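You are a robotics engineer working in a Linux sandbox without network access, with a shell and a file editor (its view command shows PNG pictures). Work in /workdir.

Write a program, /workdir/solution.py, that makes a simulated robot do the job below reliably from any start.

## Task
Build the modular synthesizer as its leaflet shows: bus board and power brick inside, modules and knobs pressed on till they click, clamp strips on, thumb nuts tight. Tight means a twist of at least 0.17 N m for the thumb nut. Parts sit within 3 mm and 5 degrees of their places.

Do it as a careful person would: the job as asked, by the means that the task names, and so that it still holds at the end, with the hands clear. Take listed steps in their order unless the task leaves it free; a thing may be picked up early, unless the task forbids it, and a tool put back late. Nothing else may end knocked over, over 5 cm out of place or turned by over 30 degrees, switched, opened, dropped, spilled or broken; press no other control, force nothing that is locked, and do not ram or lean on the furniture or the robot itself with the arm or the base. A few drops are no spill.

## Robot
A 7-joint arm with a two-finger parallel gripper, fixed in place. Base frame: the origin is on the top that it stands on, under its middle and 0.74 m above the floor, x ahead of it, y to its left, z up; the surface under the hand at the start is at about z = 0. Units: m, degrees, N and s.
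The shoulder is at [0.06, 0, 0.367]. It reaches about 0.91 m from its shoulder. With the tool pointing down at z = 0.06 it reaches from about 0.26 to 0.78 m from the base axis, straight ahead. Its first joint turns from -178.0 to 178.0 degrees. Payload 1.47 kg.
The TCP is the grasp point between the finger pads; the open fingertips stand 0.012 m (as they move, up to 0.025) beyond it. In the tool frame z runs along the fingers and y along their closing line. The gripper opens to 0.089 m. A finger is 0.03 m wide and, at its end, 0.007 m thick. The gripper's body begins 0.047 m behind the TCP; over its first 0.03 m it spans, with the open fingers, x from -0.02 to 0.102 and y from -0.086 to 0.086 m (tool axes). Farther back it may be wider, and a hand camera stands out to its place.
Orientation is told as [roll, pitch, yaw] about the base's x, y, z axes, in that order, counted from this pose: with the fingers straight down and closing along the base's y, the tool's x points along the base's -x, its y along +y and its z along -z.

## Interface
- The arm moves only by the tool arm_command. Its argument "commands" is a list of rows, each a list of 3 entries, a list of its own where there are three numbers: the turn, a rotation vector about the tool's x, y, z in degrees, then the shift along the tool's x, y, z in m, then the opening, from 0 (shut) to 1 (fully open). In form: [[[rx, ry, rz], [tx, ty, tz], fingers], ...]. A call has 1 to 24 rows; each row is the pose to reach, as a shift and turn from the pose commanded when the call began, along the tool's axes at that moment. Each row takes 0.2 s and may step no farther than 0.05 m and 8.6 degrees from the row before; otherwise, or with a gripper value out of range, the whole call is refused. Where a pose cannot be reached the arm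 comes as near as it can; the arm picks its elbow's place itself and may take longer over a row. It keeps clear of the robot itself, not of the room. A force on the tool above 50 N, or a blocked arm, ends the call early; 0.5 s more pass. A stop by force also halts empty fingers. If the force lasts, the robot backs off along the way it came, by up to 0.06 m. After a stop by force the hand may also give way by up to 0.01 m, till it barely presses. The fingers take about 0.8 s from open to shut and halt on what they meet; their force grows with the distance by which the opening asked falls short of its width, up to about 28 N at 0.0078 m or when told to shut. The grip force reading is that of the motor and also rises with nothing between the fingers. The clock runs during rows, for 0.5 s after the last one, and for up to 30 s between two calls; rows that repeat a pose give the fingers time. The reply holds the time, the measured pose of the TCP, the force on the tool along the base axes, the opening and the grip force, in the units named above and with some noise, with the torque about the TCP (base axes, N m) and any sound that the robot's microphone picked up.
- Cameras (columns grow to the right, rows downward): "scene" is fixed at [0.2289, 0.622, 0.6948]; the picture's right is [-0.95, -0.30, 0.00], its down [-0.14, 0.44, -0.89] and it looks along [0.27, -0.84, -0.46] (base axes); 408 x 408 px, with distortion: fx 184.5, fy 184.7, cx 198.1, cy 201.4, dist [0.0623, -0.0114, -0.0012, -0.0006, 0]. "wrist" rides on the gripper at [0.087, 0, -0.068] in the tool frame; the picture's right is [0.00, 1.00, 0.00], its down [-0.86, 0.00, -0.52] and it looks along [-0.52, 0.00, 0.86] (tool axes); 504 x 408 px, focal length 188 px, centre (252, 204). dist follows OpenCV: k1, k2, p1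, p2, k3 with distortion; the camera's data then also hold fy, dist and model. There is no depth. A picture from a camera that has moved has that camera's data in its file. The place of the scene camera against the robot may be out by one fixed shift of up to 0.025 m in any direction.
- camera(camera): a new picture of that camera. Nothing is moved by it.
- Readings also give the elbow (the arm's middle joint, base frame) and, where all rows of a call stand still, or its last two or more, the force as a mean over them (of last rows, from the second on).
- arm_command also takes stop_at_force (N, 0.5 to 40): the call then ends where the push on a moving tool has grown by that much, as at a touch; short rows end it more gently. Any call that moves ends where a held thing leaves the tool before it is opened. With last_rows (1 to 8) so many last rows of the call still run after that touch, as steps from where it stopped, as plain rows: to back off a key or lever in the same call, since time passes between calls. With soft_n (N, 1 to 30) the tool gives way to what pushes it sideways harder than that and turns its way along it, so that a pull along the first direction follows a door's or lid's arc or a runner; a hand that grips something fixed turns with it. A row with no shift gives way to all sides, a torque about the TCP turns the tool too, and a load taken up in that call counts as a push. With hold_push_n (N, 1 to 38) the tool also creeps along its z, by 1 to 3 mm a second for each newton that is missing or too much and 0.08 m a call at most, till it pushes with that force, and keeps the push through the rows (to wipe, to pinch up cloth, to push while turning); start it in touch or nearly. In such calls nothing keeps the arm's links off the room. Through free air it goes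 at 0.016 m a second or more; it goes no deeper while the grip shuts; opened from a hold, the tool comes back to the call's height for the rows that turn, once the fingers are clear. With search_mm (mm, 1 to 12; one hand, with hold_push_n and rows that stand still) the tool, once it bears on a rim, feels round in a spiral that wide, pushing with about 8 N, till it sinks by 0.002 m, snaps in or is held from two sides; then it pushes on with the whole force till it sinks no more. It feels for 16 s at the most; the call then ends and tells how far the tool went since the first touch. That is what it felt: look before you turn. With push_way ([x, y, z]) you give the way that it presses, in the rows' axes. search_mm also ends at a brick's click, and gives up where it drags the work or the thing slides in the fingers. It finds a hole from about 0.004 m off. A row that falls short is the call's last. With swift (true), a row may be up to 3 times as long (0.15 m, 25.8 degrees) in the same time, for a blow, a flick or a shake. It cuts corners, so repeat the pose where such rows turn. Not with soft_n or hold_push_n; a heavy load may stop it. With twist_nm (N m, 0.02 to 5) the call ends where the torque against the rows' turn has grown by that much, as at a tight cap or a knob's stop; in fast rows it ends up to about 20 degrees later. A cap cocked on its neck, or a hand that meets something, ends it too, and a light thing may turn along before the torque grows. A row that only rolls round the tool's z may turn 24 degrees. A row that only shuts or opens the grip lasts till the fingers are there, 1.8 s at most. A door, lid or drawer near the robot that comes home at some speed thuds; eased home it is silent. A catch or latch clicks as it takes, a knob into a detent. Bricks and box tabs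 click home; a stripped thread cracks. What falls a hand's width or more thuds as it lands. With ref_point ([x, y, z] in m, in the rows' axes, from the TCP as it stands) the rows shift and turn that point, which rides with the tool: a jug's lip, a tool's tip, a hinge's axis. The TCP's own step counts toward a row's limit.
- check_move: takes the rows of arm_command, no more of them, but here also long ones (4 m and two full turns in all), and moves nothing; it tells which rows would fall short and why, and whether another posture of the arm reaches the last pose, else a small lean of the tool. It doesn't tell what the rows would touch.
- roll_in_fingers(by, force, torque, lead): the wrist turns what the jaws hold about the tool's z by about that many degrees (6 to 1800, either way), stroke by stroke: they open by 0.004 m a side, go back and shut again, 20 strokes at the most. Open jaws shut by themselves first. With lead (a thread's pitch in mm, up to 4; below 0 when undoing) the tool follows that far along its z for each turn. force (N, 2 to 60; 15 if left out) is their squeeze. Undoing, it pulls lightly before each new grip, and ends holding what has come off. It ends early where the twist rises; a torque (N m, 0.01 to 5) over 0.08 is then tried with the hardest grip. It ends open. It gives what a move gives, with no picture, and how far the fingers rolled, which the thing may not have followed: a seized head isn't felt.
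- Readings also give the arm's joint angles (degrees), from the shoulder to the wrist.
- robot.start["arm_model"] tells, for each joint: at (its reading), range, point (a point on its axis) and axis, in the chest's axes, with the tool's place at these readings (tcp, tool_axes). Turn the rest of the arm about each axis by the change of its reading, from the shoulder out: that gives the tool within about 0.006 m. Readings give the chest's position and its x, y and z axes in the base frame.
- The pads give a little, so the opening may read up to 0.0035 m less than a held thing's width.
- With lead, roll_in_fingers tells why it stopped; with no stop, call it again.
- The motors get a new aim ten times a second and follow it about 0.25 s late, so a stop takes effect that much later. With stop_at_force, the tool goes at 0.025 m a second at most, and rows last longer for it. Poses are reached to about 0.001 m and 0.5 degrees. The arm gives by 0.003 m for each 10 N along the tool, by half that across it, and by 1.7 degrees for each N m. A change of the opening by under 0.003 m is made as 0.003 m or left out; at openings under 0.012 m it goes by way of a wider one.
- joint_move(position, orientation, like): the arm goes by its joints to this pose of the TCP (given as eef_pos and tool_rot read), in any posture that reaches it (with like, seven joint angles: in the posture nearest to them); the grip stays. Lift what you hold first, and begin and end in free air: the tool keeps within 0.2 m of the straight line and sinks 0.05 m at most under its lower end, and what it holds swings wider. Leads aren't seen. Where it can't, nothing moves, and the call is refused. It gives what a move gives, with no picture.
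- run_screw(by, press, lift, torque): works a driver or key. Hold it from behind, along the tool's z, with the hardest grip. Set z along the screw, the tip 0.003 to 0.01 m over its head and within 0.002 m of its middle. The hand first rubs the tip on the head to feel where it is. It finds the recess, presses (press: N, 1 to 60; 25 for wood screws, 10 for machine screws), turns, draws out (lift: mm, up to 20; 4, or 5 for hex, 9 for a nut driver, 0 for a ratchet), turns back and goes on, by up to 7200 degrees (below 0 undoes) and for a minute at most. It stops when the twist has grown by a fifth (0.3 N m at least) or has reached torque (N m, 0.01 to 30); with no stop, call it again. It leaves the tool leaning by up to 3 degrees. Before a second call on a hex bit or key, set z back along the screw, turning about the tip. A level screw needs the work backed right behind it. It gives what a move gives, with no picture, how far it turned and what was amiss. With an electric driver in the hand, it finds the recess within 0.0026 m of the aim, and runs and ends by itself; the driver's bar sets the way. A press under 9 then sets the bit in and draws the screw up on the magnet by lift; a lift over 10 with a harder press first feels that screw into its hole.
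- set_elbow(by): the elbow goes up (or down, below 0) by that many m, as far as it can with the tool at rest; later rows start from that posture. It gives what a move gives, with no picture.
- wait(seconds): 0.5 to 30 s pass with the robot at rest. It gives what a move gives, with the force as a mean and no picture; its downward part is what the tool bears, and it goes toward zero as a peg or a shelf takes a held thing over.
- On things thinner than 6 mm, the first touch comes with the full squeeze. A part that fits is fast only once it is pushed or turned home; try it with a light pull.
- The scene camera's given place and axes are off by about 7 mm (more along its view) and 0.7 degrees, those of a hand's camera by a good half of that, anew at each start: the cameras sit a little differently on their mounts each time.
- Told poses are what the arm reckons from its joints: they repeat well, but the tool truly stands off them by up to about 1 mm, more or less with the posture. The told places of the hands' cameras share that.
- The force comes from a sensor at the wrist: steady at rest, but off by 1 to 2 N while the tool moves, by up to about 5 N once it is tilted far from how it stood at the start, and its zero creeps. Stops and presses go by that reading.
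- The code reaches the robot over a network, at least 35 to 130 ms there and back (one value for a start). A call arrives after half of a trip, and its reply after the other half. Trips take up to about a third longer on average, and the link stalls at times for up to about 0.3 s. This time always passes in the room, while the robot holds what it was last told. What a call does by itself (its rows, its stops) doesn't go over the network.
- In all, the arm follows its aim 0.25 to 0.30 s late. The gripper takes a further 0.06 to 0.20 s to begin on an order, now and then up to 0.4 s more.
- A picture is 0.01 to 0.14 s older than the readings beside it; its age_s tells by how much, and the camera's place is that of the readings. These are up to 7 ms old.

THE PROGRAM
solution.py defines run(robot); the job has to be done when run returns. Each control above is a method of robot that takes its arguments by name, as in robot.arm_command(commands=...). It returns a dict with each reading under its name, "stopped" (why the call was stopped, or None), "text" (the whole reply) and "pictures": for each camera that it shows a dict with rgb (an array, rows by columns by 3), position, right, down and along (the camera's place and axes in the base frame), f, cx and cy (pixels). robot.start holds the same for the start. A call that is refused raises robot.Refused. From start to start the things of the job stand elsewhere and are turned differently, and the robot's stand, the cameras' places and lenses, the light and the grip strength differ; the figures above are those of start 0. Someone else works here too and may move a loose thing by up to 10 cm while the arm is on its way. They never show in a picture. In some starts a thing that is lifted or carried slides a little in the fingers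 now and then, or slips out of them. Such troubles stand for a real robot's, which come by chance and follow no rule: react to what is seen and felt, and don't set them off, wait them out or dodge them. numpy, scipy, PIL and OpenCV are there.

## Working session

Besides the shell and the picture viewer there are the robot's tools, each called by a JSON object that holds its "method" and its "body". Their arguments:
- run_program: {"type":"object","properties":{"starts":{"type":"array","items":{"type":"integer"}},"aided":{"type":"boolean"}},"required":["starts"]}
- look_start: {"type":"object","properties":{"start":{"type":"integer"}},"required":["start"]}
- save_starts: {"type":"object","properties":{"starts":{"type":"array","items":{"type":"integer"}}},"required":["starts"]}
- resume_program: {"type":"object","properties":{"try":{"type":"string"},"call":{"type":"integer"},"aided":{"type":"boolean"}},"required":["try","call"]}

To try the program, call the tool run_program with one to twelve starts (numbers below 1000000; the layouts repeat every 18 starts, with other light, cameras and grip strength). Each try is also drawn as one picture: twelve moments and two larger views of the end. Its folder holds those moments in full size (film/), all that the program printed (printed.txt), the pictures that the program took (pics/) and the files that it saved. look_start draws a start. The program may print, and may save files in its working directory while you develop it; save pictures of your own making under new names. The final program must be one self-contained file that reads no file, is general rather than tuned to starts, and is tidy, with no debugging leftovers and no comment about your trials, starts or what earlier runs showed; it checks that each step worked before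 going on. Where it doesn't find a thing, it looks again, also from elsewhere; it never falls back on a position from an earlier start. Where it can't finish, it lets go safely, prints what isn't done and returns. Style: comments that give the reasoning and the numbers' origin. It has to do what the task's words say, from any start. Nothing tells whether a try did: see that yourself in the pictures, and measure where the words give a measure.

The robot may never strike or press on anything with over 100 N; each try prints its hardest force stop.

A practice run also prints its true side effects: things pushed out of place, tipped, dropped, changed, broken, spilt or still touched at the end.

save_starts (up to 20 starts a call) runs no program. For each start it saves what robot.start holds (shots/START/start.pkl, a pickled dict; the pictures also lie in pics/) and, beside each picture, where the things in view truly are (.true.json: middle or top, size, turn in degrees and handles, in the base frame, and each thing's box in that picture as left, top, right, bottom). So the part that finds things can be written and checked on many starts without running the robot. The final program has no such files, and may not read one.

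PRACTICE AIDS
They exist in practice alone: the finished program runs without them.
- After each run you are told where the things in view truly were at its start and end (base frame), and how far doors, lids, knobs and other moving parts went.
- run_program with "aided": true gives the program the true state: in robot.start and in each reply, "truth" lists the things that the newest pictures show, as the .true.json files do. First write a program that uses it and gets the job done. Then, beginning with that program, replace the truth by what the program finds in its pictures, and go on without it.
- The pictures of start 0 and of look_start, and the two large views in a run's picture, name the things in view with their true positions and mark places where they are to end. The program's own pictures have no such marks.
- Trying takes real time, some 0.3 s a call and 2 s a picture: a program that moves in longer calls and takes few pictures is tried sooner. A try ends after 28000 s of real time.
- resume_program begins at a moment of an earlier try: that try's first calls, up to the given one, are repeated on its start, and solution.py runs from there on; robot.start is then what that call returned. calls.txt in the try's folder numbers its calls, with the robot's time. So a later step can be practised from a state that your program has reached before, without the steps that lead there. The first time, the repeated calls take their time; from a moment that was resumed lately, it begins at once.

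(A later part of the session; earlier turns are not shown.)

```bash
cd /workdir && cat dev/src/30_vision.py
```

```text
# ----------------------------------------------------------------------------------------------
# Seeing: wire models of the things are matched to the edges in the hand camera's pictures
# ----------------------------------------------------------------------------------------------

# What changes on stepping over an edge into a thing, as weights on relative red, green and blue.
# Weights that sum to zero see a hue and are blind to shadows.
ANY = (0, 0, 0)
BRIGHTER = (0.58, 0.58, 0.58)
DARKER = (-0.58, -0.58, -0.58)
GREENER = (-2.0, 2.4, -0.4)
GOLDEN = (1.05, 0.75, -1.8)
GOLD_ON_BLACK = (1.2, 0.4, -0.4)
BLACK_ON_GREEN = (0.3, -1.4, 0.0)

SEEN = 0.45     # least support of a thing that is there: about half of its edges are plain to see
LIKELY, SURE = 0.6, 0.7      # supports that chance likenesses seldom and hardly ever reach

# Middle and half width of the hue in degrees, then the least and most saturation.
COLOURS = {"red": (0, 16, 0.22, 1), "yellow": (43, 21, 0.42, 1), "blue": (221, 18, 0.33, 1),
           "green": (140, 32, 0.27, 1), "brass": (42, 20, 0.42, 1), "walnut": (15, 24, 0.2, 0.75),
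           "grey": (0, 180, 0, 0.3), "black": (0, 180, 0, 0.45)}


def has_colour(rgb, name):
    hue, width, least, most = COLOURS[name]
    hsv = cv2.cvtColor(rgb.reshape(-1, 1, 3), cv2.COLOR_RGB2HSV).reshape(rgb.shape)
    return (np.abs(wrap(hsv[..., 0] - hue)) <= width) & (hsv[..., 1] >= least) & (hsv[..., 1] <= most)


class Shape:
    """Wire model of a thing, with its origin under its middle.

    Every edge sample is a row of seven vectors: its place, the edge's direction, the way into
    the thing, the colour key, the normals of the two faces that meet there, and a last one whose
    first entry says that the edge shows only where it is part of the outline."""

    def __init__(self, name, top, symmetry):
        self.name = name
        self.top = top              # height of the face that is searched for
        self.symmetry = symmetry    # the turn after which it looks the same; 0 if round
        self.samples = np.zeros((0, 7, 3))
        self.marks = np.zeros((0, 2, 3))        # places of print, and the step from each to plain ground
        self.blocks, self.solids = [], []       # both are in the hand's way, but only blocks hide edges
        self.barrels, self.paints = [], []
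        self.holds = []
        self.levels = (2.0,)        # heights at which it may be lying: table and tray floor are 0 and 4
        self.guesses = []           # turns about its middle by which a first sighting may be wrong
        self.part = self            # the upright shape of the same part
        self.lies = [self]          # the shapes of all the ways in which the part may come to lie
        self.righting = None        # for a fallen part: the turn that brings it to the lie before
        self.proof = SEEN           # the support that it takes to believe in it

    @property
    def bulk(self):
        return np.array(self.blocks + self.solids)

    @property
    def height(self):
        return self.bulk[:, 1, 2].max()

    @property
    def radius(self):
        return np.abs(self.bulk[:, :, :2]).max()

    def spins(self):
        """The turns about its axis that leave it looking the same."""
        return [turn(z=angle) for angle in range(0, 360, self.symmetry or 15)]

    def joined(self, parts):
        """This shape with others set on it, each at a place and not turned."""
        whole = Shape(self.name, self.top, self.symmetry)
        whole.levels = self.levels
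        for part, place in [(self, np.zeros(3))] + parts:
            whole.samples = np.concatenate([whole.samples, part.samples + np.eye(7)[:, :1] * place])
            whole.marks = np.concatenate([whole.marks, part.marks + np.eye(2)[:, :1] * place])
            whole.blocks += [block + place for block in part.blocks]
            whole.solids += [solid + place for solid in part.solids]
        whole.paints = self.paints
        return whole

    def laid(self, how, top, symmetry):
        """A shape made of barrels, turned by `how` through right angles and put on the ground."""
        shape = Shape(self.name, top, symmetry)
        how = shift(*-apply(how, self.height / 2 * UP)) @ how
        how = shift(z=-lowest(how, self.bulk)) @ how
        shape.samples = np.concatenate([self.samples[:, :6] @ how[:3, :3].T, self.samples[:, 6:]], 1)
        shape.samples[:, 0] += how[:3, 3]
        shape.samples[:, 3] = self.samples[:, 3]
        shape.solids = [np.sort(apply(how, solid), 0) for solid in self.solids]
        shape.barrels = [(how, *barrel[1:]) for barrel in self.barrels]
        shape.paints = [(colour, apply(how, spots)) for colour, spots in self.paints]
        return shape

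    def may_lie_as(self, fallen, righting, proof=LIKELY):
        """A fallen part shows little more than an outline, and so needs better proof."""
        fallen.part, fallen.levels, fallen.righting, fallen.proof = self, self.levels, righting, proof
        self.lies.append(fallen)

    def _add(self, place, along, inward, key, face, other, outline=False):
        rows = np.broadcast_arrays(place, along, inward, key, face, other, (outline, 0, 0))
        self.samples = np.concatenate([self.samples, np.stack(rows, 1)])

    def edge(self, a, b, inward, key=ANY, face=UP, other=UP, outline=False, spacing=4.0):
        a, b = np.array(a, float), np.array(b, float)
        count = np.clip(round(norm(b - a) / spacing), 2, 18)    # or long edges would drown the details
        s = np.linspace(1.5, norm(b - a) - 1.5, count)[:, None]
        self._add(a + s * unit(b - a), unit(b - a), inward, key, face, other, outline)

    def rectangle(self, x, y, z, key=ANY, face=UP, **style):
        (x0, y0, _), (x1, y1, _) = box(x, y, 0)
        corners = np.array([(x0, y0, z), (x1, y0, z), (x1, y1, z), (x0, y1, z)])
        for a, b in zip(corners, np.roll(corners, -1, 0)):
            inward = np.cross(UP, unit(b - a))
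            self.edge(a, b, inward + 0.5 * (UP - face), key, face, -inward, **style)

    def cuboid(self, x, y, z, key, spacing=4.0):
        """A block that shows only by its outline."""
        (x0, y0, z0), (x1, y1, z1) = block = box(x, y, z)
        self.blocks.append(block)
        self.rectangle(x, y, z1, key, outline=True, spacing=spacing)
        self.rectangle(x, y, z0, key, -UP, outline=True, spacing=spacing)
        for px, sx in ((x0, -1), (x1, 1)):
            for py, sy in ((y0, -1), (y1, 1)):
                self.edge((px, py, z0), (px, py, z1), (-sx, -sy, 0), key, (sx, 0, 0), (0, sy, 0), True, spacing)

    def ring(self, x, y, z, radius, key=ANY, face=UP, rim=False, count=12):
        """A circle on a face, or a barrel's rim."""
        angle = np.arange(count) * 2 * np.pi / count
        out = np.stack([np.cos(angle), np.sin(angle), 0 * angle], 1)
        self._add((x, y, z) + radius * out, np.cross(UP, out), -out - rim * face, key, face, out if rim else face, rim)

    def barrel(self, radius, low, high, key):
        """An upright cylinder that shows only by its outline."""
        self.barrels.append((np.eye(4), radius, low, high, key))
        self.solids.append(box(radius, radius, (low, high)))
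        self.ring(0, 0, low, radius, key, -UP, True, round(2 * radius))
        self.ring(0, 0, high, radius, key, UP, True, round(2 * radius))

    def paint(self, colour, xs, ys, z):
        self.paints.append((colour, np.array([(x, y, z) for x in xs for y in ys], float)))

    def mark(self, xs, ys, z, step):
        self.marks = np.concatenate([self.marks, [((x, y, z), step) for x in xs for y in ys]])

    def seen_from(self, eye):
        """The edge samples that an eye at this place, in the thing's frame, can see."""
        rows = self.samples
        facing = (rows[:, 4:6] * (eye - rows[:, :1])).sum(2) > 0
        rows = rows[np.where(rows[:, 6, 0] > 0, facing[:, 0] != facing[:, 1], facing.any(1))]
        rows = rows[~blocked(eye, rows[:, 0], [b + [[0.4], [-0.4]] for b in self.blocks]), :4]
        for frame, radius, low, high, key in self.barrels:
            x, y, z = apply(inv(frame), eye)
            if np.hypot(x, y) > 0.3 * abs(z) + radius:      # else its sides are a mere pixel or two long
                for angle in np.arctan2(y, x) + np.array([-1, 1]) * np.arccos(radius / np.hypot(x, y)):
                    out, axis = frame[:3, :3] @ (np.cos(angle), np.sin(angle), 0), frame[:3, 2]
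                    rows = np.concatenate([rows, [[frame[:3, 3] + radius * out + s * axis, axis, -out, key]
                                                  for s in np.arange(low + 2, high - 1, 3)]])
        for frame, radius, low, high, _ in self.barrels[:-1]:       # each may hide the ones after it
            rays = apply(inv(frame), rows[:, 0] + np.arange(1, 16)[:, None, None] * unit(eye - rows[:, 0]))
            inside = (norm(rays[..., :2]) < radius - 0.4) & (np.abs(rays[..., 2] * 2 - low - high) < high - low - 0.8)
            rows = rows[~inside.any(0)]
        return rows


class Camera:
    """How the hand camera truly sits against its told pose; found by calibration."""

    def __init__(self):
        self.error = np.eye(4)


class View:
    """One picture of the hand camera, with the tool's pose and opening at that moment."""

    def __init__(self, picture, camera, tool, width):
        self.image = np.asarray(picture["rgb"], np.float32)
        self.camera = camera
        axes = np.array([picture[name] for name in ("right", "down", "along")]).T
        self.told = pose(Rotation.from_matrix(axes).as_matrix(), np.array(picture["position"]) / MM)
        self.focal = picture["f"]
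        self.centre = np.array([picture["cx"], picture["cy"]]) - 0.5    # pixel 0 spans 0 to 1
        self.cover = [(tool, gripper_blocks(width)[:-1])]     # poses and blocks that hide part of the view

    @property
    def pose(self):
        return self.told @ self.camera.error

    def behind(self, cover):
        """The same view with more of it hidden."""
        view = copy(self)
        view.cover = self.cover + cover
        return view

    def project(self, points, T=np.eye(4)):
        q = apply(inv(self.pose) @ T, points)
        return self.centre + self.focal * q[..., :2] / np.maximum(q[..., 2:], 1.0)

    def sample(self, pixels):
        grid = pixels.reshape(len(pixels), -1, 2).astype(np.float32)
        colours = cv2.remap(self.image, grid, None, cv2.INTER_CUBIC, borderMode=cv2.BORDER_REPLICATE)
        return np.clip(colours, 0, 255).reshape(pixels.shape[:-1] + (3,))

    def shows(self, points, T=np.eye(4)):
        """Which points are inside the picture and not behind the gripper or other cover."""
        pixels = self.project(points, T)
        seen = ((pixels > 3) & (pixels < np.array(self.image.shape[1::-1]) - 4)).all(1)
        for frame, blocks in self.cover:
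            eye = apply(inv(frame), self.pose[:3, 3])
            seen[seen] = ~blocked(eye, apply(inv(frame) @ T, points[seen]), blocks)
        return seen

    def edges(self, shape, T, reach):
        """Looks for each visible model edge within `reach` pixels along its normal. Gives the
        model points, their normals in the picture, the pixels found and how clear each edge is."""
        rows = shape.seen_from(apply(inv(T), self.pose[:3, 3]))
        rows = rows[self.shows(rows[:, 0], T)]
        if not len(rows):
            return np.zeros((0, 3)), np.zeros((0, 2)), np.zeros((0, 2)), np.zeros(0)
        points, keys = rows[:, 0], rows[:, 3]
        pixels = self.project(points, T)
        along = unit(self.project(points + rows[:, 1], T) - pixels)
        normal = along[:, ::-1] * (1, -1)
        normal *= np.sign(((self.project(points + rows[:, 2], T) - pixels) * normal).sum(1))[:, None]
        s = np.arange(-np.ceil(2 * reach) - 3, np.ceil(2 * reach) + 4) / 2
        lines = pixels[:, None] + s[:, None] * normal[:, None]
        profile = sum(self.sample(lines + k * along[:, None]) for k in (-1.2, 0, 1.2)) / 3
        # Dividing by the local colour makes an edge in shadow count as much as one in the light;
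        # the 15 grey levels keep the grain of black surfaces from counting.
        slope = (profile[:, 3:] - profile[:, :-3]) / (profile.mean(1, keepdims=True) + 15)
        s = (s[3:] + s[:-3]) / 2
        strength = np.where(keys.any(1)[:, None], (slope * keys[:, None]).sum(2), norm(slope))
        left, mid, right = strength[:, :-2], strength[:, 1:-1], strength[:, 2:]
        peak = np.where((mid >= left) & (mid > right), np.maximum(mid, 0), 0)
        best = (np.sqrt(peak) * np.exp(-(s[1:-1] / reach) ** 2)).argmax(1)
        pick = np.arange(len(best)), best
        bend = np.maximum(2 * mid[pick] - left[pick] - right[pick], 1e-6)
        offset = s[1:-1][best] + 0.25 * np.clip((right[pick] - left[pick]) / bend, -1, 1)
        clear = peak[pick] ** 2 / (peak[pick] ** 2 + 0.1 ** 2)
        return points, normal, pixels + offset[:, None] * normal, clear

    def support(self, shape, T):
        """From 0 to 1: how well the picture bears out the shape at this pose."""
        points, normal, found, clear = self.edges(shape, T, 2.0)
        eye = apply(inv(T), self.pose[:3, 3])
        if len(points) < 12 or unit(eye)[2] < 0.4 and not shape.barrels:    # a flat thing seen edge on is a line
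            return 0.0
        match = clear * np.exp(-(norm(found - self.project(points, T)) / 1.1) ** 4)
        # Edges of both main directions must match, or any straight rim would pass for a long thing.
        weights = (normal @ np.linalg.eigh(normal.T @ normal)[1]) ** 2 + 0.02
        score = np.sqrt(np.prod(match @ weights / weights.sum(0)))
        for colour, spots in shape.paints:
            spots = spots[self.shows(spots, T) & ~blocked(eye, spots + 0.5 * UP, shape.blocks)]
            if len(spots):
                score *= min(1.0, has_colour(self.sample(self.project(spots, T)), colour).mean() / 0.6)
        return score

    def ink(self, shape, T):
        """How much the shape's marks stand out from the ground beside them."""
        places, steps = shape.marks[:, 0], shape.marks[:, 1]
        eye = apply(inv(T), self.pose[:3, 3])
        seen = np.ones(len(places), bool)
        for k in (-1, 0, 1):
            seen &= self.shows(places + k * steps, T) & ~blocked(eye, places + k * steps + 0.5 * UP, shape.bulk)
        if not seen.any():
            return 0.0
        before, on, after = (self.sample(self.project((places + k * steps)[seen], T)) for k in (-1, 0, 1))
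        # The lesser of the two differences ignores the border of a shadow.
        return np.mean(np.minimum(norm(on - before), norm(on - after)) / (norm(on) + 25))

    def plan(self, T, half, step):
        """The plane z = 0 of the frame T as if seen square on, and which of it is in sight."""
        x, y = (np.arange(-round(h / step), round(h / step) + 1) * step for h in half)
        points = np.stack(np.broadcast_arrays(x[None], y[:, None], 0.0), 2)
        coarse = points[::3, ::3]
        seen = self.shows(coarse.reshape(-1, 3), T).reshape(coarse.shape[:2]).astype(np.float32)
        seen = cv2.resize(seen, points.shape[1::-1]) > 0.99
        return self.sample(self.project(points, T)), seen, points


def fit(views, shape, T, slack, reach=3.0, pivot=np.eye(4), camera=None):
    """Refines the pose T to match the edges in all views. `slack` holds how far it may be off along
    and about the axes of the pivot, a pose on the thing. With a camera, its error is fitted too.

    Blur and shine make a thing look up to half a pixel larger or smaller, which for a nut or knob
    would mean 5 mm in distance. So these may be magnified by about that much in each view."""
    slack = np.r_[slack, (6, 6, 6, 0.7, 0.7, 0.7) if camera else (), [0.5 if shape.barrels else 0.001] * len(views)]
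    probes = np.eye(6) * 0.01
    change = np.zeros(len(slack))
    for span in np.r_[np.geomspace(reach, 1.5, 4 + int(reach)), 1.5, 1.5]:
        matches = [(view, *view.edges(shape, T, span)) for view in views]
        rows, misses, weights = [], [], []
        for own, (view, points, normal, found, clear) in zip(np.eye(len(views)), matches):
            pixels, whole = view.project(points, T), view.project(shape.samples[:, 0], T)
            zoom = ((pixels - whole.mean(0)) * normal).sum(1) / max(norm(whole.std(0)), 1)
            frames = [T @ pivot @ nudge(probe) @ inv(pivot) for probe in probes]
            if camera:
                frames += [view.pose @ nudge(-probe) @ inv(view.pose) @ T for probe in probes]
            moves = [((view.project(points, F) - pixels) * normal).sum(1) / 0.01 for F in frames]
            rows.append(np.c_[np.transpose(moves), np.outer(zoom, own)])
            misses.append(((found - pixels) * normal).sum(1))
            weights.append(clear)
        J, miss, clear = np.concatenate(rows), np.concatenate(misses), np.concatenate(weights)
        step = np.zeros(len(slack))
        for scale in span * np.array([0.8, 0.5, 0.35]):
            weight = clear / (1 + ((miss - J @ step) / scale) ** 2) / scale ** 2
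            step = np.linalg.solve(J.T * weight @ J + np.diag(slack ** -2.0),
                                   J.T @ (weight * miss) - change / slack ** 2)
        change[:-len(views)] += step[:-len(views)]
        T = T @ pivot @ nudge(step[:6]) @ inv(pivot)
        if camera:
            camera.error = camera.error @ nudge(step[6:12])
    return T


def sightings(view, shape, centre, radius, ground, count):
    """Poses near `centre` at which the shape might lie flat at the height `ground`, best first.

    The picture is mapped on the level of the shape's upper edges. There those edges are a rigid
    pattern, so all places are tried at once by correlation, for one turn after the other."""
    rows = shape.seen_from(1e5 * UP + (1, 2, 0))
    rows = rows[(np.abs(rows[:, 0, 2] - shape.top) < (13 if shape.barrels else 2.5)) & (np.abs(rows[:, 1, 2]) < 0.8)]
    points, keys = rows[:, 0, :2], rows[:, 3]
    normal = unit(rows[:, 1, 1::-1] * (1, -1))
    normal *= np.sign((normal * rows[:, 2, :2]).sum(1))[:, None]
    level, size = ground + shape.top, norm(points).max()
    step = max((view.pose[2, 3] - level) / view.focal, size / 60, radius / 160)
    border, middle = int(size / step) + 2, int(radius / step)
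    image, seen, grid = view.plan(shift(centre[0], centre[1], level), [(border + middle) * step] * 2, step)
    smooth = cv2.GaussianBlur(image, (0, 0), 0.7)
    scale = seen[..., None] / (cv2.GaussianBlur(image, (0, 0), 2.5) + 15)
    slope = (cv2.Sobel(smooth, -1, 1, 0) + 1j * cv2.Sobel(smooth, -1, 0, 1)) * scale / 4
    # Gradients are complex numbers. Squared, they no longer tell which side is the brighter.
    # For each colour key there are 16 maps: how clear an edge is at each of 16 bearings.
    kinds, kind = np.unique(keys, axis=0, return_inverse=True)
    power = np.where(keys.any(1), 1, 2)
    maps = []
    for key in kinds:
        field = slope @ key if key.any() else (slope ** 2).sum(2)
        field = field / (np.abs(field) + (0.12 if key.any() else 0.12 ** 2))
        maps += [cv2.GaussianBlur(np.maximum((field * bearing).real, 0).astype(np.float32), (0, 0), 0.8)
                 for bearing in np.exp(-2j * np.pi * np.arange(16) / 16)]
    paints = [((has_colour(smooth, colour) & seen).astype(np.float32), spots[:, :2]) for colour, spots in shape.paints]
    grid = grid[border:-border, border:-border]

    def mean_over(layers, places, spin):
        places = places @ (1, 1j) * spin / step
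        total = np.zeros(grid.shape[:2], np.float32)
        for layer, row, column in zip(layers, *np.round([places.imag, places.real]).astype(int) + border):
            total += layer[row:row + len(total), column:column + len(total)]
        return total / len(places)

    best, best_yaw = np.zeros(grid.shape[:2]), np.zeros(grid.shape[:2])
    for yaw in np.arange(0, 180, np.degrees(2.2 * step / size)) if shape.symmetry else [0]:
        spin = np.exp(1j * np.radians(yaw))
        score = 1.0
        for mask, spots in paints:
            score = score * np.minimum(1, mean_over([mask] * len(spots), spots, spin) / 0.6)
        if np.max(score) > 0.5:
            bearing = np.round(np.angle((normal @ (1, 1j) * spin) ** power) * 8 / np.pi).astype(int) % 16
            score = score * mean_over([maps[k] for k in 16 * kind.ravel() + bearing], points, spin)
            best_yaw[score > best] = yaw
            best = np.maximum(best, score)
    best[norm(grid) > radius] = 0
    found = []
    while len(found) < count and best.max() > 0.15:
        at = np.unravel_index(best.argmax(), best.shape)
        found.append(shift(*(grid[at][:2] + centre[:2]), ground) @ turn(z=best_yaw[at]))
        best[norm(grid - grid[at]) < 0.3 * size + 12] = 0
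    return found


def support(views, shape, T):
    return min(view.support(shape, T) for view in views)


def settle(views, shape, T, reach=4.0):
    """The pose near T that suits the views best, and its support. A thing is taken to lie flat
    unless a tilted pose does clearly better, as a small tilt is easily read into the grain."""
    yaw = 15 if shape.symmetry else 0.01
    middle = shift(z=shape.top)

    def best(starts, slack):
        return max((fit(views, shape, start, slack, reach, middle) for start in starts),
                   key=lambda found: support(views, shape, found))

    starts = [levelled(T @ middle) @ guess @ inv(middle) for guess in [np.eye(4)] + shape.guesses]
    flat = best([start for start in starts if tilt_of(start) < 1], (10, 10, 5, 0.01, 0.01, yaw))
    T = best([T if tilt_of(T) > 1 else flat] + [start for start in starts if tilt_of(start) > 1], (10, 10, 10, 15, 15, yaw))
    gain = support(views, shape, T) - support(views, shape, flat)
    if gain < 0.05 or shape.barrels and (gain < 0.12 or tilt_of(T) < 15):
        T = flat
    if len(shape.marks):    # it looks alike both ways round but for its marks
        T = max((T, T @ turn(z=180)), key=lambda way: sum(view.ink(shape, way) for view in views))
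    return T, support(views, shape, T)


def overlap(shape_a, A, shape_b, B):
    """Whether two things would fill the same space if they stood at the same height."""
    return clearance(grounded(A), shape_a.bulk, grounded(B), shape_b.bulk) < -1.5


def detect(view, shape, centre, radius, count, levels=None):
    """Where the view shows things of this shape round the centre: (pose, support), best first."""
    found = []
    tries = [settle([view], shape, T) for level in levels or shape.levels
             for T in sightings(view, shape, centre, radius, level, count)]
    for T, score in sorted(tries, key=lambda item: -item[1]):
        whole = view.shows(shape.samples[:, 0], T).mean() > 0.75    # a few edges fit almost anywhere
        if score > shape.proof and whole and not any(overlap(shape, T, shape, other) for other, _ in found):
            found.append((T, score))
    return found
```

```bash
cd /workdir && cat dev/src/40_parts.py dev/src/45_scene.py
```

```text
# ----------------------------------------------------------------------------------------------
# The kit. Sizes were measured in the hand camera's pictures, heights of seats by touch.
# ----------------------------------------------------------------------------------------------

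# A way to take a part: the lowest spot for the middle of the fingertips, the side that the
# camera is on (the jaws close across that), and the part's width there.
Hold = namedtuple("Hold", "spot heading width")

PITCH = 40.64                       # 8 units of the Eurorack grid: the width of a module's slot
STUD_X, STUD_Y = 122.0, 58.0
SHAFT_Y = 33.0
REST_HEIGHT = 18.0                  # of the ribs on which the strips and the bus board are laid out


def case_shape():
    """The case; x runs along it, and y from the brick's bay toward the bus board's pins."""
    shape = Shape("case", 50, 360)
    shape.levels = (0.0,)
    shape.blocks.append(box(103, 56, (0, 9)))
    for side in (-1, 1):
        cheek = (side * 102.8, side * 139.6)
        shape.rectangle(cheek, 72.2, 50)
        shape.blocks += [box(cheek, 72.2, (0, 50)), box(103, (side * 56, side * 72.5), (0, 48)),
                         box(103, (side * 65.2, side * 72.5), (0, 50))]
        for y, z, inward, key in ((56, 48, 1, BRIGHTER), (65.2, 50, 1, BRIGHTER), (72.5, 50, -1, ANY)):
            shape.edge((-100, side * y, z), (100, side * y, z), (0, side * inward, 0), key, spacing=6)
        shape.edge((side * 102.4, -52, 9.5), (side * 102.4, 52, 9.5), (-side, 0, 0), spacing=6)
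        shape.ring(side * 61, 26, 12, 6.7, GOLDEN)
        shape.solids.append(box(3, 3, (9, 22)) + (side * 61, 26, 0))
        shape.solids += [box(1.5, (51, 56) * np.array(side), (9, 46)) + (k * PITCH / 2, 0, 0) for k in (-3, -1, 1, 3)]
        for y in (-STUD_Y, STUD_Y):
            shape.ring(side * STUD_X, y, 68, 2.3, count=8)
            shape.solids.append(box(3, 3, (50, 68)) + (side * STUD_X, y, 0))
    shape.rectangle(28.5, (-47.6, -4.6), 14, BRIGHTER)
    shape.rectangle(25.6, (-44.7, -7.5), 14, DARKER)
    shape.solids.append(box(28.5, (-47.6, -4.6), (9, 14)))
    shape.mark((-27, 27), range(-40, -10, 4), 14, (5, 0, 0))
    shape.paint("walnut", (-130, -112, 112, 130), (-40, -20, 0, 20, 40), 50)
    return shape


def tray_shape(x, y):
    shape = Shape("tray", 12, 180)
    shape.levels = (0.0,)
    shape.blocks.append(box(x, y, (0, 4)))
    for side in (-1, 1):    # the corners are rounded, so the edges stop short of them
        shape.edge((side * x, 12 - y, 12), (side * x, y - 12, 12), (-side, 0, 0), DARKER, spacing=6)
        shape.edge((12 - x, side * y, 12), (x - 12, side * y, 12), (0, -side, 0), DARKER, spacing=6)
        shape.solids += [box((side * x, side * (x - 5)), y, (0, 12.5)), box(x, (side * y, side * (y - 5)), (0, 12.5))]
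    return shape


def bus_shape():
    shape = Shape("bus board", 2, 180)
    shape.levels = (REST_HEIGHT, 6.0)      # on its rest, or half off it
    shape.guesses = [turn(x=angle) for angle in (-40, -20, 20, 40)]
    shape.cuboid(92.3, 20, (0, 2), GREENER)
    for x in PITCH * np.arange(-2, 3):
        shape.cuboid((x - 5, x + 5), 11.3, (2, 12.5), BLACK_ON_GREEN)
        shape.rectangle((x - 2.1, x + 2.1), 10, 12.8, GOLD_ON_BLACK)
    for x in (-61, 61):
        shape.ring(x, 0, 2, 3.4, count=8)
    shape.paint("green", (-71, -51, -27, -14, 14, 27, 51, 71), (-12, 0, 12), 2)
    shape.holds = [Hold((x, 0, 4.5), 90, 10) for x in (0, -PITCH, PITCH)]      # by a header
    return shape


def brick_shape():
    shape = Shape("power brick", 18, 180)
    shape.rectangle(24.4, 17.4, 18.2, BRIGHTER, spacing=3)
    for x, side in product(range(-18, 19, 6), (-1, 1)):      # its seven vents
        shape.edge((x + 0.9 * side, -12, 18.2), (x + 0.9 * side, 12, 18.2), (-side, 0, 0), DARKER, spacing=6)
    shape.solids.append(box(25, 18, (0, 18)))
    shape.paint("grey", (-21, 21), (-15, 0, 15), 18.2)
    shape.holds = [Hold((0, 0, 8.5), 90, 50), Hold((0, 0, 8.5), 0, 36)]        # above the bay's fence
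    return shape


def module_shape(name, colour, shafts):
    """A module; its name is printed on the side that goes to the case's front, at y below zero."""
    shape = Shape(f"{name} module", 22, 360)
    shape.rectangle(20, 64.3, 22.2)
    shape.cuboid(4.7, 10.2, (22, 44), DARKER, 3)
    shape.blocks += [box(20, 64.3, (20, 22)), box(18, 50, (0, 20))]
    shape.solids += [box(3, (y - 3, y + 3), (22, 37)) for y in shafts]
    # The word at the back is under 13 mm long; the name is 22 mm long with one shaft, 32 with two.
    letters = np.arange(7.5, 10.6 if len(shafts) == 1 else 15.1, 0.75)
    shape.mark(np.r_[-letters, letters], (-17.5, -16.5, -15.5), 22.2, (0, 4.5, 0))
    if len(shafts) == 1:    # four jacks take the second shaft's place
        shape.mark((-12, -9, -6, 6, 9, 12), (-28, -41), 23, (0, 6.5, 0))
    shape.paint(colour, (-14, 14), (-56, -48, 24, 34, 44, 56), 22.2)
    shape.holds = [Hold((0, 0, 27), heading, width) for heading, width in ((90, 10), (-90, 10), (0, 22), (180, 22))]
    return shape


def strip_shape():
    shape = Shape("clamp strip", 8, 180)
    shape.levels = (REST_HEIGHT, 2.0)
    shape.rectangle(134, 7.9, 8.1)
    for x in (-STUD_X, STUD_X):
        shape.ring(x, 0, 8.1, 3.9, DARKER)
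    shape.blocks.append(box(134, 8, (0, 8)))
    shape.paint("grey", range(-110, 111, 20), (0,), 8.1)
    # Half a slot off its middle the fingers pass between two shafts, and the camera sees one hole.
    shape.holds = [Hold((PITCH / 2, 0, 2), 0, 16), Hold((PITCH / 2, 0, 2), 180, 16)]

    on_edge = Shape(shape.name, 16, 180)
    on_edge.cuboid(134, 4, (0, 16), ANY)
    on_edge.rectangle(134, 4, 16.1)
    on_edge.paint("grey", range(-110, 111, 20), (0,), 16.1)
    on_edge.holds = [Hold((0, 0, 5), 0, 8)]
    shape.may_lie_as(on_edge, turn(x=45), SURE)     # from 27 degrees on it falls flat by itself
    return shape


def add_falls(shape, radius, depth):
    """A round part may lie on its side, with its top toward +x, or on its head. A quarter turn in
    the hand brings it one lie nearer to upright. On its side it is taken at the top's end, so that
    the fingers reach only a few mm below it once it stands."""
    side = shape.laid(turn(y=90), radius, 360)
    side.guesses = [turn(z=angle) for angle in range(45, 360, 45)]
    side.holds = [Hold((6, 0, 2.5), heading, 2 * radius) for heading in (180, 0)]
    shape.may_lie_as(side, turn(y=-80))
    head = shape.laid(turn(y=180), depth, 0)
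    head.holds = [Hold((0, 0, 2.5), heading, 2 * radius) for heading in (180, 0)]
    shape.may_lie_as(head, turn(y=-87))


def nut_shape():
    """A knurled head, 10 mm high, on a narrow boss."""
    shape = Shape("thumb nut", 14, 0)
    shape.barrel(12.1, 4, 14.2, GOLDEN)
    shape.barrel(7, 0, 4, ANY)
    for z, face in ((14.2, UP), (0, -UP)):
        shape.ring(0, 0, z, 3, DARKER, face, count=14)
    shape.paint("brass", (-7, -4, 4, 7), (-6, 6), 10)
    shape.holds = [Hold((0, 0, 3.5), 0, 24)]
    add_falls(shape, 12, 10)
    return shape


def knob_shape():
    shape = Shape("knob", 17, 0)
    shape.barrel(9.9, 0, 16.5, DARKER)
    shape.ring(0, 0, 17.3, 7.5, BRIGHTER, count=24)
    shape.ring(0, 0, 0, 3.2, ANY, -UP, count=8)
    shape.solids.append(box(7.5, 7.5, (16.5, 17)))
    shape.paint("black", (-3, 3), (-3, 3), 12)
    shape.holds = [Hold((0, 0, 4.5), 0, 20)]
    add_falls(shape, 10, 17)
    return shape


CASE, BUS, BRICK, STRIP, NUT, KNOB = case_shape(), bus_shape(), brick_shape(), strip_shape(), nut_shape(), knob_shape()
TRAYS = (tray_shape(120.5, 148.5), tray_shape(105.5, 93.5))
# The modules from left to right, as the leaflet shows them: name, colour and the shafts' places.
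RACK = (("red", "red", (-SHAFT_Y, SHAFT_Y)), ("blue", "blue", (SHAFT_Y,)), ("yellow", "yellow", (-SHAFT_Y, SHAFT_Y)),
        ("green", "green", (SHAFT_Y,)), ("white", "grey", (SHAFT_Y,)))

# A part's place in the case; by how much it stands above that when only set down; how far it slides
# down its pins, fence, ribs, stud or shaft to get there; and what takes it home.
Seat = namedtuple("Seat", "shape place proud guided finish")

# The leaflet's steps. It has the knobs last, and they would leave the fingers no room at the strips.
STEPS = (
    [Seat(BUS, (0, 26, 13), 0, 9, None), Seat(BRICK, (0, -26, 8), 0, 6, None)],
    [Seat(module_shape(*module), ((k - 2) * PITCH, 0, 28), 0.9, 17, "press") for k, module in enumerate(RACK)],
    [Seat(STRIP, (0, y, 50), 0, 18, None) for y in (STUD_Y, -STUD_Y)],
    [Seat(NUT, (x * STUD_X, y * STUD_Y, 58), 5.3, 4.7, "tighten") for x, y in ((-1, 1), (1, -1), (1, 1), (-1, -1))],
    [Seat(KNOB, ((k - 2) * PITCH, y, 52), 1.0, 12, "press") for k, module in enumerate(RACK) for y in module[2]],
)
SEATS = [seat for step in STEPS for seat in step]

FIXTURES = np.array([box(2000, 2000, (-50, 0)), *STAND])        # the table and the robot
# The leaflets stand behind the mat; the hand keeps out of that part of the bench, told in the case's frame.
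LEAFLETS = np.array([box(900, (335, 700), (0, 300))])


# ----------------------------------------------------------------------------------------------
# What is where, and the looking that keeps this up to date
# ----------------------------------------------------------------------------------------------

# Where loose things are looked for: places in the case's frame and the distance to look from.
# First beside the case and before it, then all round, then all round from closer by.
NEAR_BY = ((-290, -50, 300), (0, -220, 300), (290, -50, 300))
ALL_ROUND = NEAR_BY + tuple((x, y, 300) for x, y in ((0, 0), (250, 150), (0, 150), (-250, 150), (-250, -220), (250, -220)))
CLOSE_BY = tuple(product((70, 220, 370, -70, -220, -370), (-200, -20, 160), (200,)))


class Thing:
    """A shape at a pose, with the view that last showed it there and that view's support."""

    def __init__(self, shape, place, view=None, score=1.0):
        self.shape, self.pose, self.view, self.score = shape, place, view, score
        self.lies = [shape]     # the lies that later pictures may show it in

    @property
    def centre(self):
        return apply(self.pose, self.shape.top * UP)

    @property
    def credit(self):
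        """Its support, less a little for a fallen lie, which is the rarer case."""
        return self.score - 0.03 * (self.shape is not self.shape.part)


class Scene:
    def __init__(self, arm):
        self.arm = arm
        self.camera = Camera()
        self.mount = None       # the camera in the tool frame
        self.bench = None       # the case's pose as first seen
        self.case = None
        self.built = []         # the seats that are filled
        self.loose = []
        self.upset = set()      # the parts of which one may have fallen over
        self.visits = []        # the places to which the hand has gone for a part
        self.trays = {}
        self.overviews = []

    def seat_pose(self, seat, proud=0.0):
        return self.case.pose @ shift(*seat.place) @ shift(z=proud)

    def set_built(self, seats):
        self.built = seats
        self.case.shape = CASE.joined([(seat.shape, np.array(seat.place, float)) for seat in seats])

    def room(self, T, blocks, loose=None):
        """The room between blocks at the pose T and everything known, or only some loose things."""
        near = [thing for thing in [self.case, *self.trays.values(), *(self.loose if loose is None else loose)]
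                if thing.score > LIKELY and norm((thing.pose - T)[:2, 3]) < 1.5 * thing.shape.radius + 200]
        return min([clearance(T, blocks, np.eye(4), FIXTURES), clearance(T, blocks, self.bench, LEAFLETS)]
                   + [clearance(T, blocks, thing.pose, thing.shape.bulk) for thing in near])

    def floor_under(self, point):
        """The height of the table, a tray's floor or the case at this point."""
        tops = [0.0]
        for thing in [self.case, *self.trays.values()]:
            place = apply(inv(thing.pose), point)[:2]
            tops += [high[2] for low, high in thing.shape.blocks if (low[:2] < place).all() and (place < high[:2]).all()]
        return max(tops)

    def is_possible(self, shape, T, view, doubt):
        """Whether a loose thing can be at T, if its height is in doubt by so much. It cannot be
        inside something else, nor a small one float, nor can it be in line with its built like."""
        underside = apply(T, np.array(list(product((-0.6, 0, 0.6), (-0.6, 0, 0.6), (0,)))) * shape.bulk.max((0, 1)))
        rise = min(spot[2] - self.floor_under(spot) for spot in underside)
        eye = view.pose[:3, 3]
        sight = unit(apply(T, shape.top * UP) - eye)
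        built = [self.seat_pose(seat, seat.shape.top)[:3, 3] for seat in self.built if seat.shape is shape.part]
        return (-doubt < rise < (doubt + 15 if shape.barrels else 80)
                and clearance(T, shape.bulk, self.case.pose, np.array(self.case.shape.blocks)) > -doubt - 2
                and all(norm(np.cross(place - eye, sight)) > 9 for place in built))

    def snap(self):
        arm = self.arm
        view = View(arm.robot.camera(camera="wrist")["pictures"]["wrist"], self.camera, arm.tool, arm.width)
        self.mount = inv(arm.tool) @ view.pose
        return view

    def look(self, target, distance, along=None, unlike=None, aslant=False):
        """Takes a picture of the target from about this distance, if possible with the direction
        `along` across the picture, which is its wider way, from another side than `unlike`, and
        if `aslant` from 35 degrees or more off the vertical."""
        arm, options = self.arm, []
        bearing = arm.kin.polar(shift(*target))[1]
        for offset, outward, farther in product(range(-165, 166, 15), range(-45, 46, 15), (1, 1.3)):
            T = turn(z=bearing) @ turn(y=-outward) @ hand(offset)
            # 18 degrees above the camera's axis the target is well clear of the fingers.
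            sight = (T @ self.mount)[:3, :3] @ unit(np.array([0, -0.33, 1]))
            T[:3, 3] = target - farther * distance * sight - (T @ self.mount)[:3, 3]
            cost = (abs(outward) / 20 + 8 * (1 + sight[2]) + 5 * farther + abs(offset) / 100
                    + abs(arm.kin.roll(T) - arm.joints[6]) / 200)
            if aslant:
                cost += 30 * max(0, -sight[2] - np.cos(np.radians(35)))
            if along is not None:
                cost += 2 * abs(np.cos(np.radians(bearing + offset - along)))
            if unlike:
                cost += 20 * max(0, 0.35 - norm(sight - unit(target - unlike.pose[:3, 3])))
            options.append((cost, T))
        for _, T in sorted(options, key=lambda option: option[0]):
            if self.room(T, gripper_blocks(arm.opening)) > 20 and arm.kin.reaches(T):
                arm.travel(T)
                return self.snap()
        raise Trouble("there is no place to look from")

    # -- the case

    def find_case(self):
        """Pans over the bench from 330 mm up, which is above the standing leaflets."""
        for bearing in (-40, -5, -75, 30, 65, -40):
            self.arm.swing(turn(z=bearing) @ shift(400, 0, 330) @ hand(0, 20))
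            found = detect(self.snap(), CASE, apply(turn(z=bearing), (450, 0, 0)), 280, 3)
            if found and found[0][1] > LIKELY:
                with suppress(Trouble):
                    self.bench = self.calibrate(grounded(found[0][0]))
                    self.case = Thing(CASE, self.bench)
                    return
                self.arm.travel(self.arm.overhead(self.arm.aim, 300))
        raise Trouble("the case is not to be seen")

    def calibrate(self, case):
        """The camera sits up to 10 mm off its told place. With the wrist turned five ways over
        the case, only the right correction lets all pictures show the case at one place."""
        arm = self.arm
        bearing = arm.kin.polar(case)[1]
        corners = np.array(list(product((-100, 100), (-70, 70), (50,))))
        views, seen = [], []
        self.camera.error = np.eye(4)
        for out, z, offset, lean in ((0, 170, -110, 0), (-40, 140, -20, 20), (50, 120, 0, 0), (0, 170, 70, 0),
                                     (0, 120, 150, 0)):
            arm.travel(shift(*case[:2, 3], z) @ turn(z=bearing) @ shift(out) @ hand(offset, lean))
            view = self.snap()
            for T in sightings(view, CASE, case[:3, 3], 40, 0, 1):
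                T = min((T, T @ turn(z=180)), key=lambda way: gap(way, case)[1])
                T = fit([view], CASE, T, (10, 10, 10, 1, 1, 3), 5)
                views.append(view)
                seen.append(apply(inv(view.pose) @ T, corners))
        if len(views) < 4:
            raise Trouble("the case is not where it was")

        def misses(x):
            told = [apply(inv(view.told @ nudge(x[6:])) @ case @ nudge(x[:6]), corners) for view in views]
            return np.r_[np.ravel(told) - np.ravel(seen), 10 * x[2:5]]      # the case stands on the table

        x = least_squares(misses, np.zeros(12), loss="soft_l1").x
        self.camera.error = nudge(x[6:])
        case = settle(views, CASE, case @ nudge(x[:6]))[0]
        for reach in (4, 2):
            case = fit(views, CASE, grounded(case), (9, 9, 0.05, 0.05, 0.05, 3), reach, camera=self.camera)
        if support(views, CASE, case) < LIKELY:
            raise Trouble("the pictures of the case do not agree")
        return case

    def track_case(self, view):
        """Measures the case in this view, so that it shares the arm's small errors at this posture.
        If it has been moved it is found again, and False is returned."""
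        case = self.case
        T = fit([view], case.shape, grounded(case.pose), (5, 5, 1.5, 0.2, 0.2, 2), 4)
        if view.support(case.shape, T) > 0.5:
            case.pose = T
            return True
        for distance in (300, 380):
            view = self.look(case.centre, distance, yaw_of(case.pose))
            for T, _ in detect(view, case.shape, case.centre, distance - 150, 3)[:1]:
                case.pose = grounded(min((T, T @ turn(z=180)), key=lambda way: gap(way, case.pose)[1]))
                return False
        raise Trouble("the case is not to be seen")

    def sits(self, seat, view, proud=0.0):
        """Whether the part is seen in its seat, well within the task's 3 mm and 5 degrees: in this
        view, or else from one of two other sides."""
        shape = seat.shape
        for again in range(3):
            if again:
                view = self.look(self.seat_pose(seat, shape.top)[:3, 3], max(150, 1.4 * shape.radius), unlike=view)
            hidden = [(self.seat_pose(seat, proud), shape.bulk)] * (seat not in self.built)
            if self.track_case(view.behind(hidden)):
                place = self.seat_pose(seat, proud)
                T = fit([view], shape, place, (3, 3, 0.7, 0.5, 0.5, 3 if shape.symmetry else 0.01), 3)
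                distance, angle = gap(T, place)
                if view.support(shape, T) > SEEN and distance < 2.5 and angle < 3:
                    return True
        return False

    # -- the loose things

    def lose(self, thing):
        """Notes that a thing has left the hand, and that no picture has shown it since."""
        thing.view = None
        if thing not in self.loose:
            self.loose.append(thing)

    def note(self, view, part, centre, radius, over_case):
        """Adds the parts of this kind that the view shows. Of two in one place the likelier stays,
        and a part that was seen upright and has not been touched since is still upright."""
        lies = part.lies if part in self.upset else [part]
        levels = part.levels + (28.0, 50.0) * int(over_case)
        for shape in lies:
            for T, score in detect(view, shape, centre, radius, 3 if part.symmetry else 9, levels):
                thing = Thing(shape, T, view, score)
                rivals = [other for other in self.loose if overlap(shape, T, other.shape, other.pose)]
                thing.lies = [part] if any(rival.lies == [part] for rival in rivals) else lies
                likelier = all(thing.credit + 0.1 * (rival.shape.part is part and rival.view is not view) > rival.credit
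                               for rival in rivals)
                if likelier and shape in thing.lies and self.is_possible(shape, T, view, 12):
                    self.loose = [other for other in self.loose if other not in rivals] + [thing]

    def survey(self, parts, spots):
        """Looks over these spots till there is a sure sighting for every seat of these parts."""
        def missing(part):
            sure = [thing for thing in self.loose if thing.shape.part is part and thing.score > SURE]
            return sum(seat.shape is part and seat not in self.built for seat in SEATS) > len(sure)

        for x, y, distance in spots:
            wanted = [part for part in parts if missing(part)]
            if not wanted:
                break
            centre = apply(self.bench, (x, y, 10))
            try:
                view = self.look(centre, distance, yaw_of(self.bench) + (90 if abs(x) > 280 else 0))
            except Trouble:
                continue
            self.overviews.append(view)
            for shape in TRAYS:
                for T, score in detect(view, shape, centre, 110, 1):
                    if score > SURE:
                        self.trays[shape] = Thing(shape, grounded(T), view, score)
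            for part in wanted:
                self.note(view, part, centre, 0.6 * distance, np.hypot(x, y) < 100)
        # Weak sightings are kept only where nothing better was found.
        self.loose = [thing for thing in self.loose if thing.score > SURE or missing(thing.shape.part)]

    def rested(self, shape, T, view):
        """T brought down on the floor under it, if it is about there, and fitted to this view. The
        arm's errors of 1 mm make the height from two views doubtful by three times as much."""
        floor = self.floor_under(T[:3, 3])
        if tilt_of(T) > 1 or abs(T[2, 3] - floor) > (5 if shape.barrels and floor < 5 else 2.5):
            return T
        ray = view.pose[:3, 3] - apply(T, shape.top * UP)
        T = shift(*(floor - T[2, 3]) * ray / ray[2]) @ levelled(T)
        return fit([view], shape, T, (3, 3, 0.01, 0.01, 0.01, 2 if shape.symmetry else 0.01), 2)

    def confirm(self, thing, view):
        """Whether this view and the one before show the thing at one place, which then is its pose."""
        if thing.view is None:
            return False
        # One picture tells the direction of a small thing far better than its distance.
        ray = thing.view.pose[:3, 3] - thing.centre
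        views, options = [thing.view, view], []
        for shape in thing.lies:
            start = thing.pose if shape is thing.shape else levelled(thing.pose)
            for rise in (0, 8, -8, 16, -16, 26):
                T, score = settle(views, shape, shift(*rise * ray / ray[2]) @ start, 5)
                mean = np.mean([each.support(shape, T) for each in views])
                if score > SEEN and mean > shape.proof and self.is_possible(shape, T, view, 5):
                    options.append(Thing(shape, T, view, mean))
                    if score > SURE:
                        break
        if options:
            best = max(options, key=lambda option: option.credit)
            thing.shape, thing.view, thing.score = best.shape, view, best.score
            thing.pose = self.rested(best.shape, best.pose, view)
        return bool(options)

    def visited(self, thing):
        return sum(norm((place - thing.centre)[:2]) < 15 for place in self.visits)

    def locate(self, part, near):
        """A loose part of this kind that two pictures have just shown. One that is at the seat
        or was lost comes first, as it may be in the way; then the nearest of the likely."""
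        def rank(thing):
            return (self.visited(thing) > 3, norm((thing.centre - near)[:2]) > 20, thing.view is not None,
                    self.visited(thing), norm(thing.centre - near) + 1500 * max(SURE - thing.score, 0))

        searches = [ALL_ROUND, CLOSE_BY]
        for _ in range(16):
            thing = min((thing for thing in self.loose if thing.shape.part is part), key=rank, default=None)
            if searches and (thing is None or thing.view and self.visited(thing) > 2):
                self.survey([part], searches.pop(0))
                self.upset.add(part)
                continue
            if thing is None:
                break
            self.visits.append(thing.centre)
            if thing.view is None:
                self.upset.add(part)
            along = yaw_of(thing.pose) + 90 * (np.abs(part.bulk[..., 1]).max() == part.radius)
            fresh = thing.view and norm(thing.view.pose[:3, 3] - thing.centre) < 250
            # From straight above, a nut on its head is much like an upright one.
            view = self.look(thing.centre, max(150 if thing.view else 200, 1.4 * part.radius),
                             along if part.radius > 30 else None, thing.view if fresh else None, len(thing.lies) > 2)
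            if self.confirm(thing, view):
                return thing
            self.loose.remove(thing)
            self.note(view, part, thing.centre, 160, norm((self.case.pose - thing.pose)[:2, 3]) < 300)
        raise Trouble(f"no {part.name} is to be found")

    def is_bare(self, T, shape):
        """Whether nothing known lies near a thing at T, and the nearest survey picture shows a
        plain, light top there, against which any part stands out."""
        margin = np.array([[-25, -25, 1], [25, 25, 0]])
        if self.room(T, np.array([shape.bulk.min((0, 1)), shape.bulk.max((0, 1))])[None] + margin) < 0.5:
            return False
        view = min(reversed(self.overviews), key=lambda view: norm((view.pose - T)[:2, 3]) // 50)
        image, seen, _ = view.plan(T, shape.bulk[:, 1, :2].max(0) + 25, 3.0)
        fine, coarse = (cv2.GaussianBlur(image, (0, 0), sigma) for sigma in (1, 3))
        return seen.all() and image.mean() > 90 and (norm(fine - coarse) / (norm(coarse) + 25)).max() < 0.08
```

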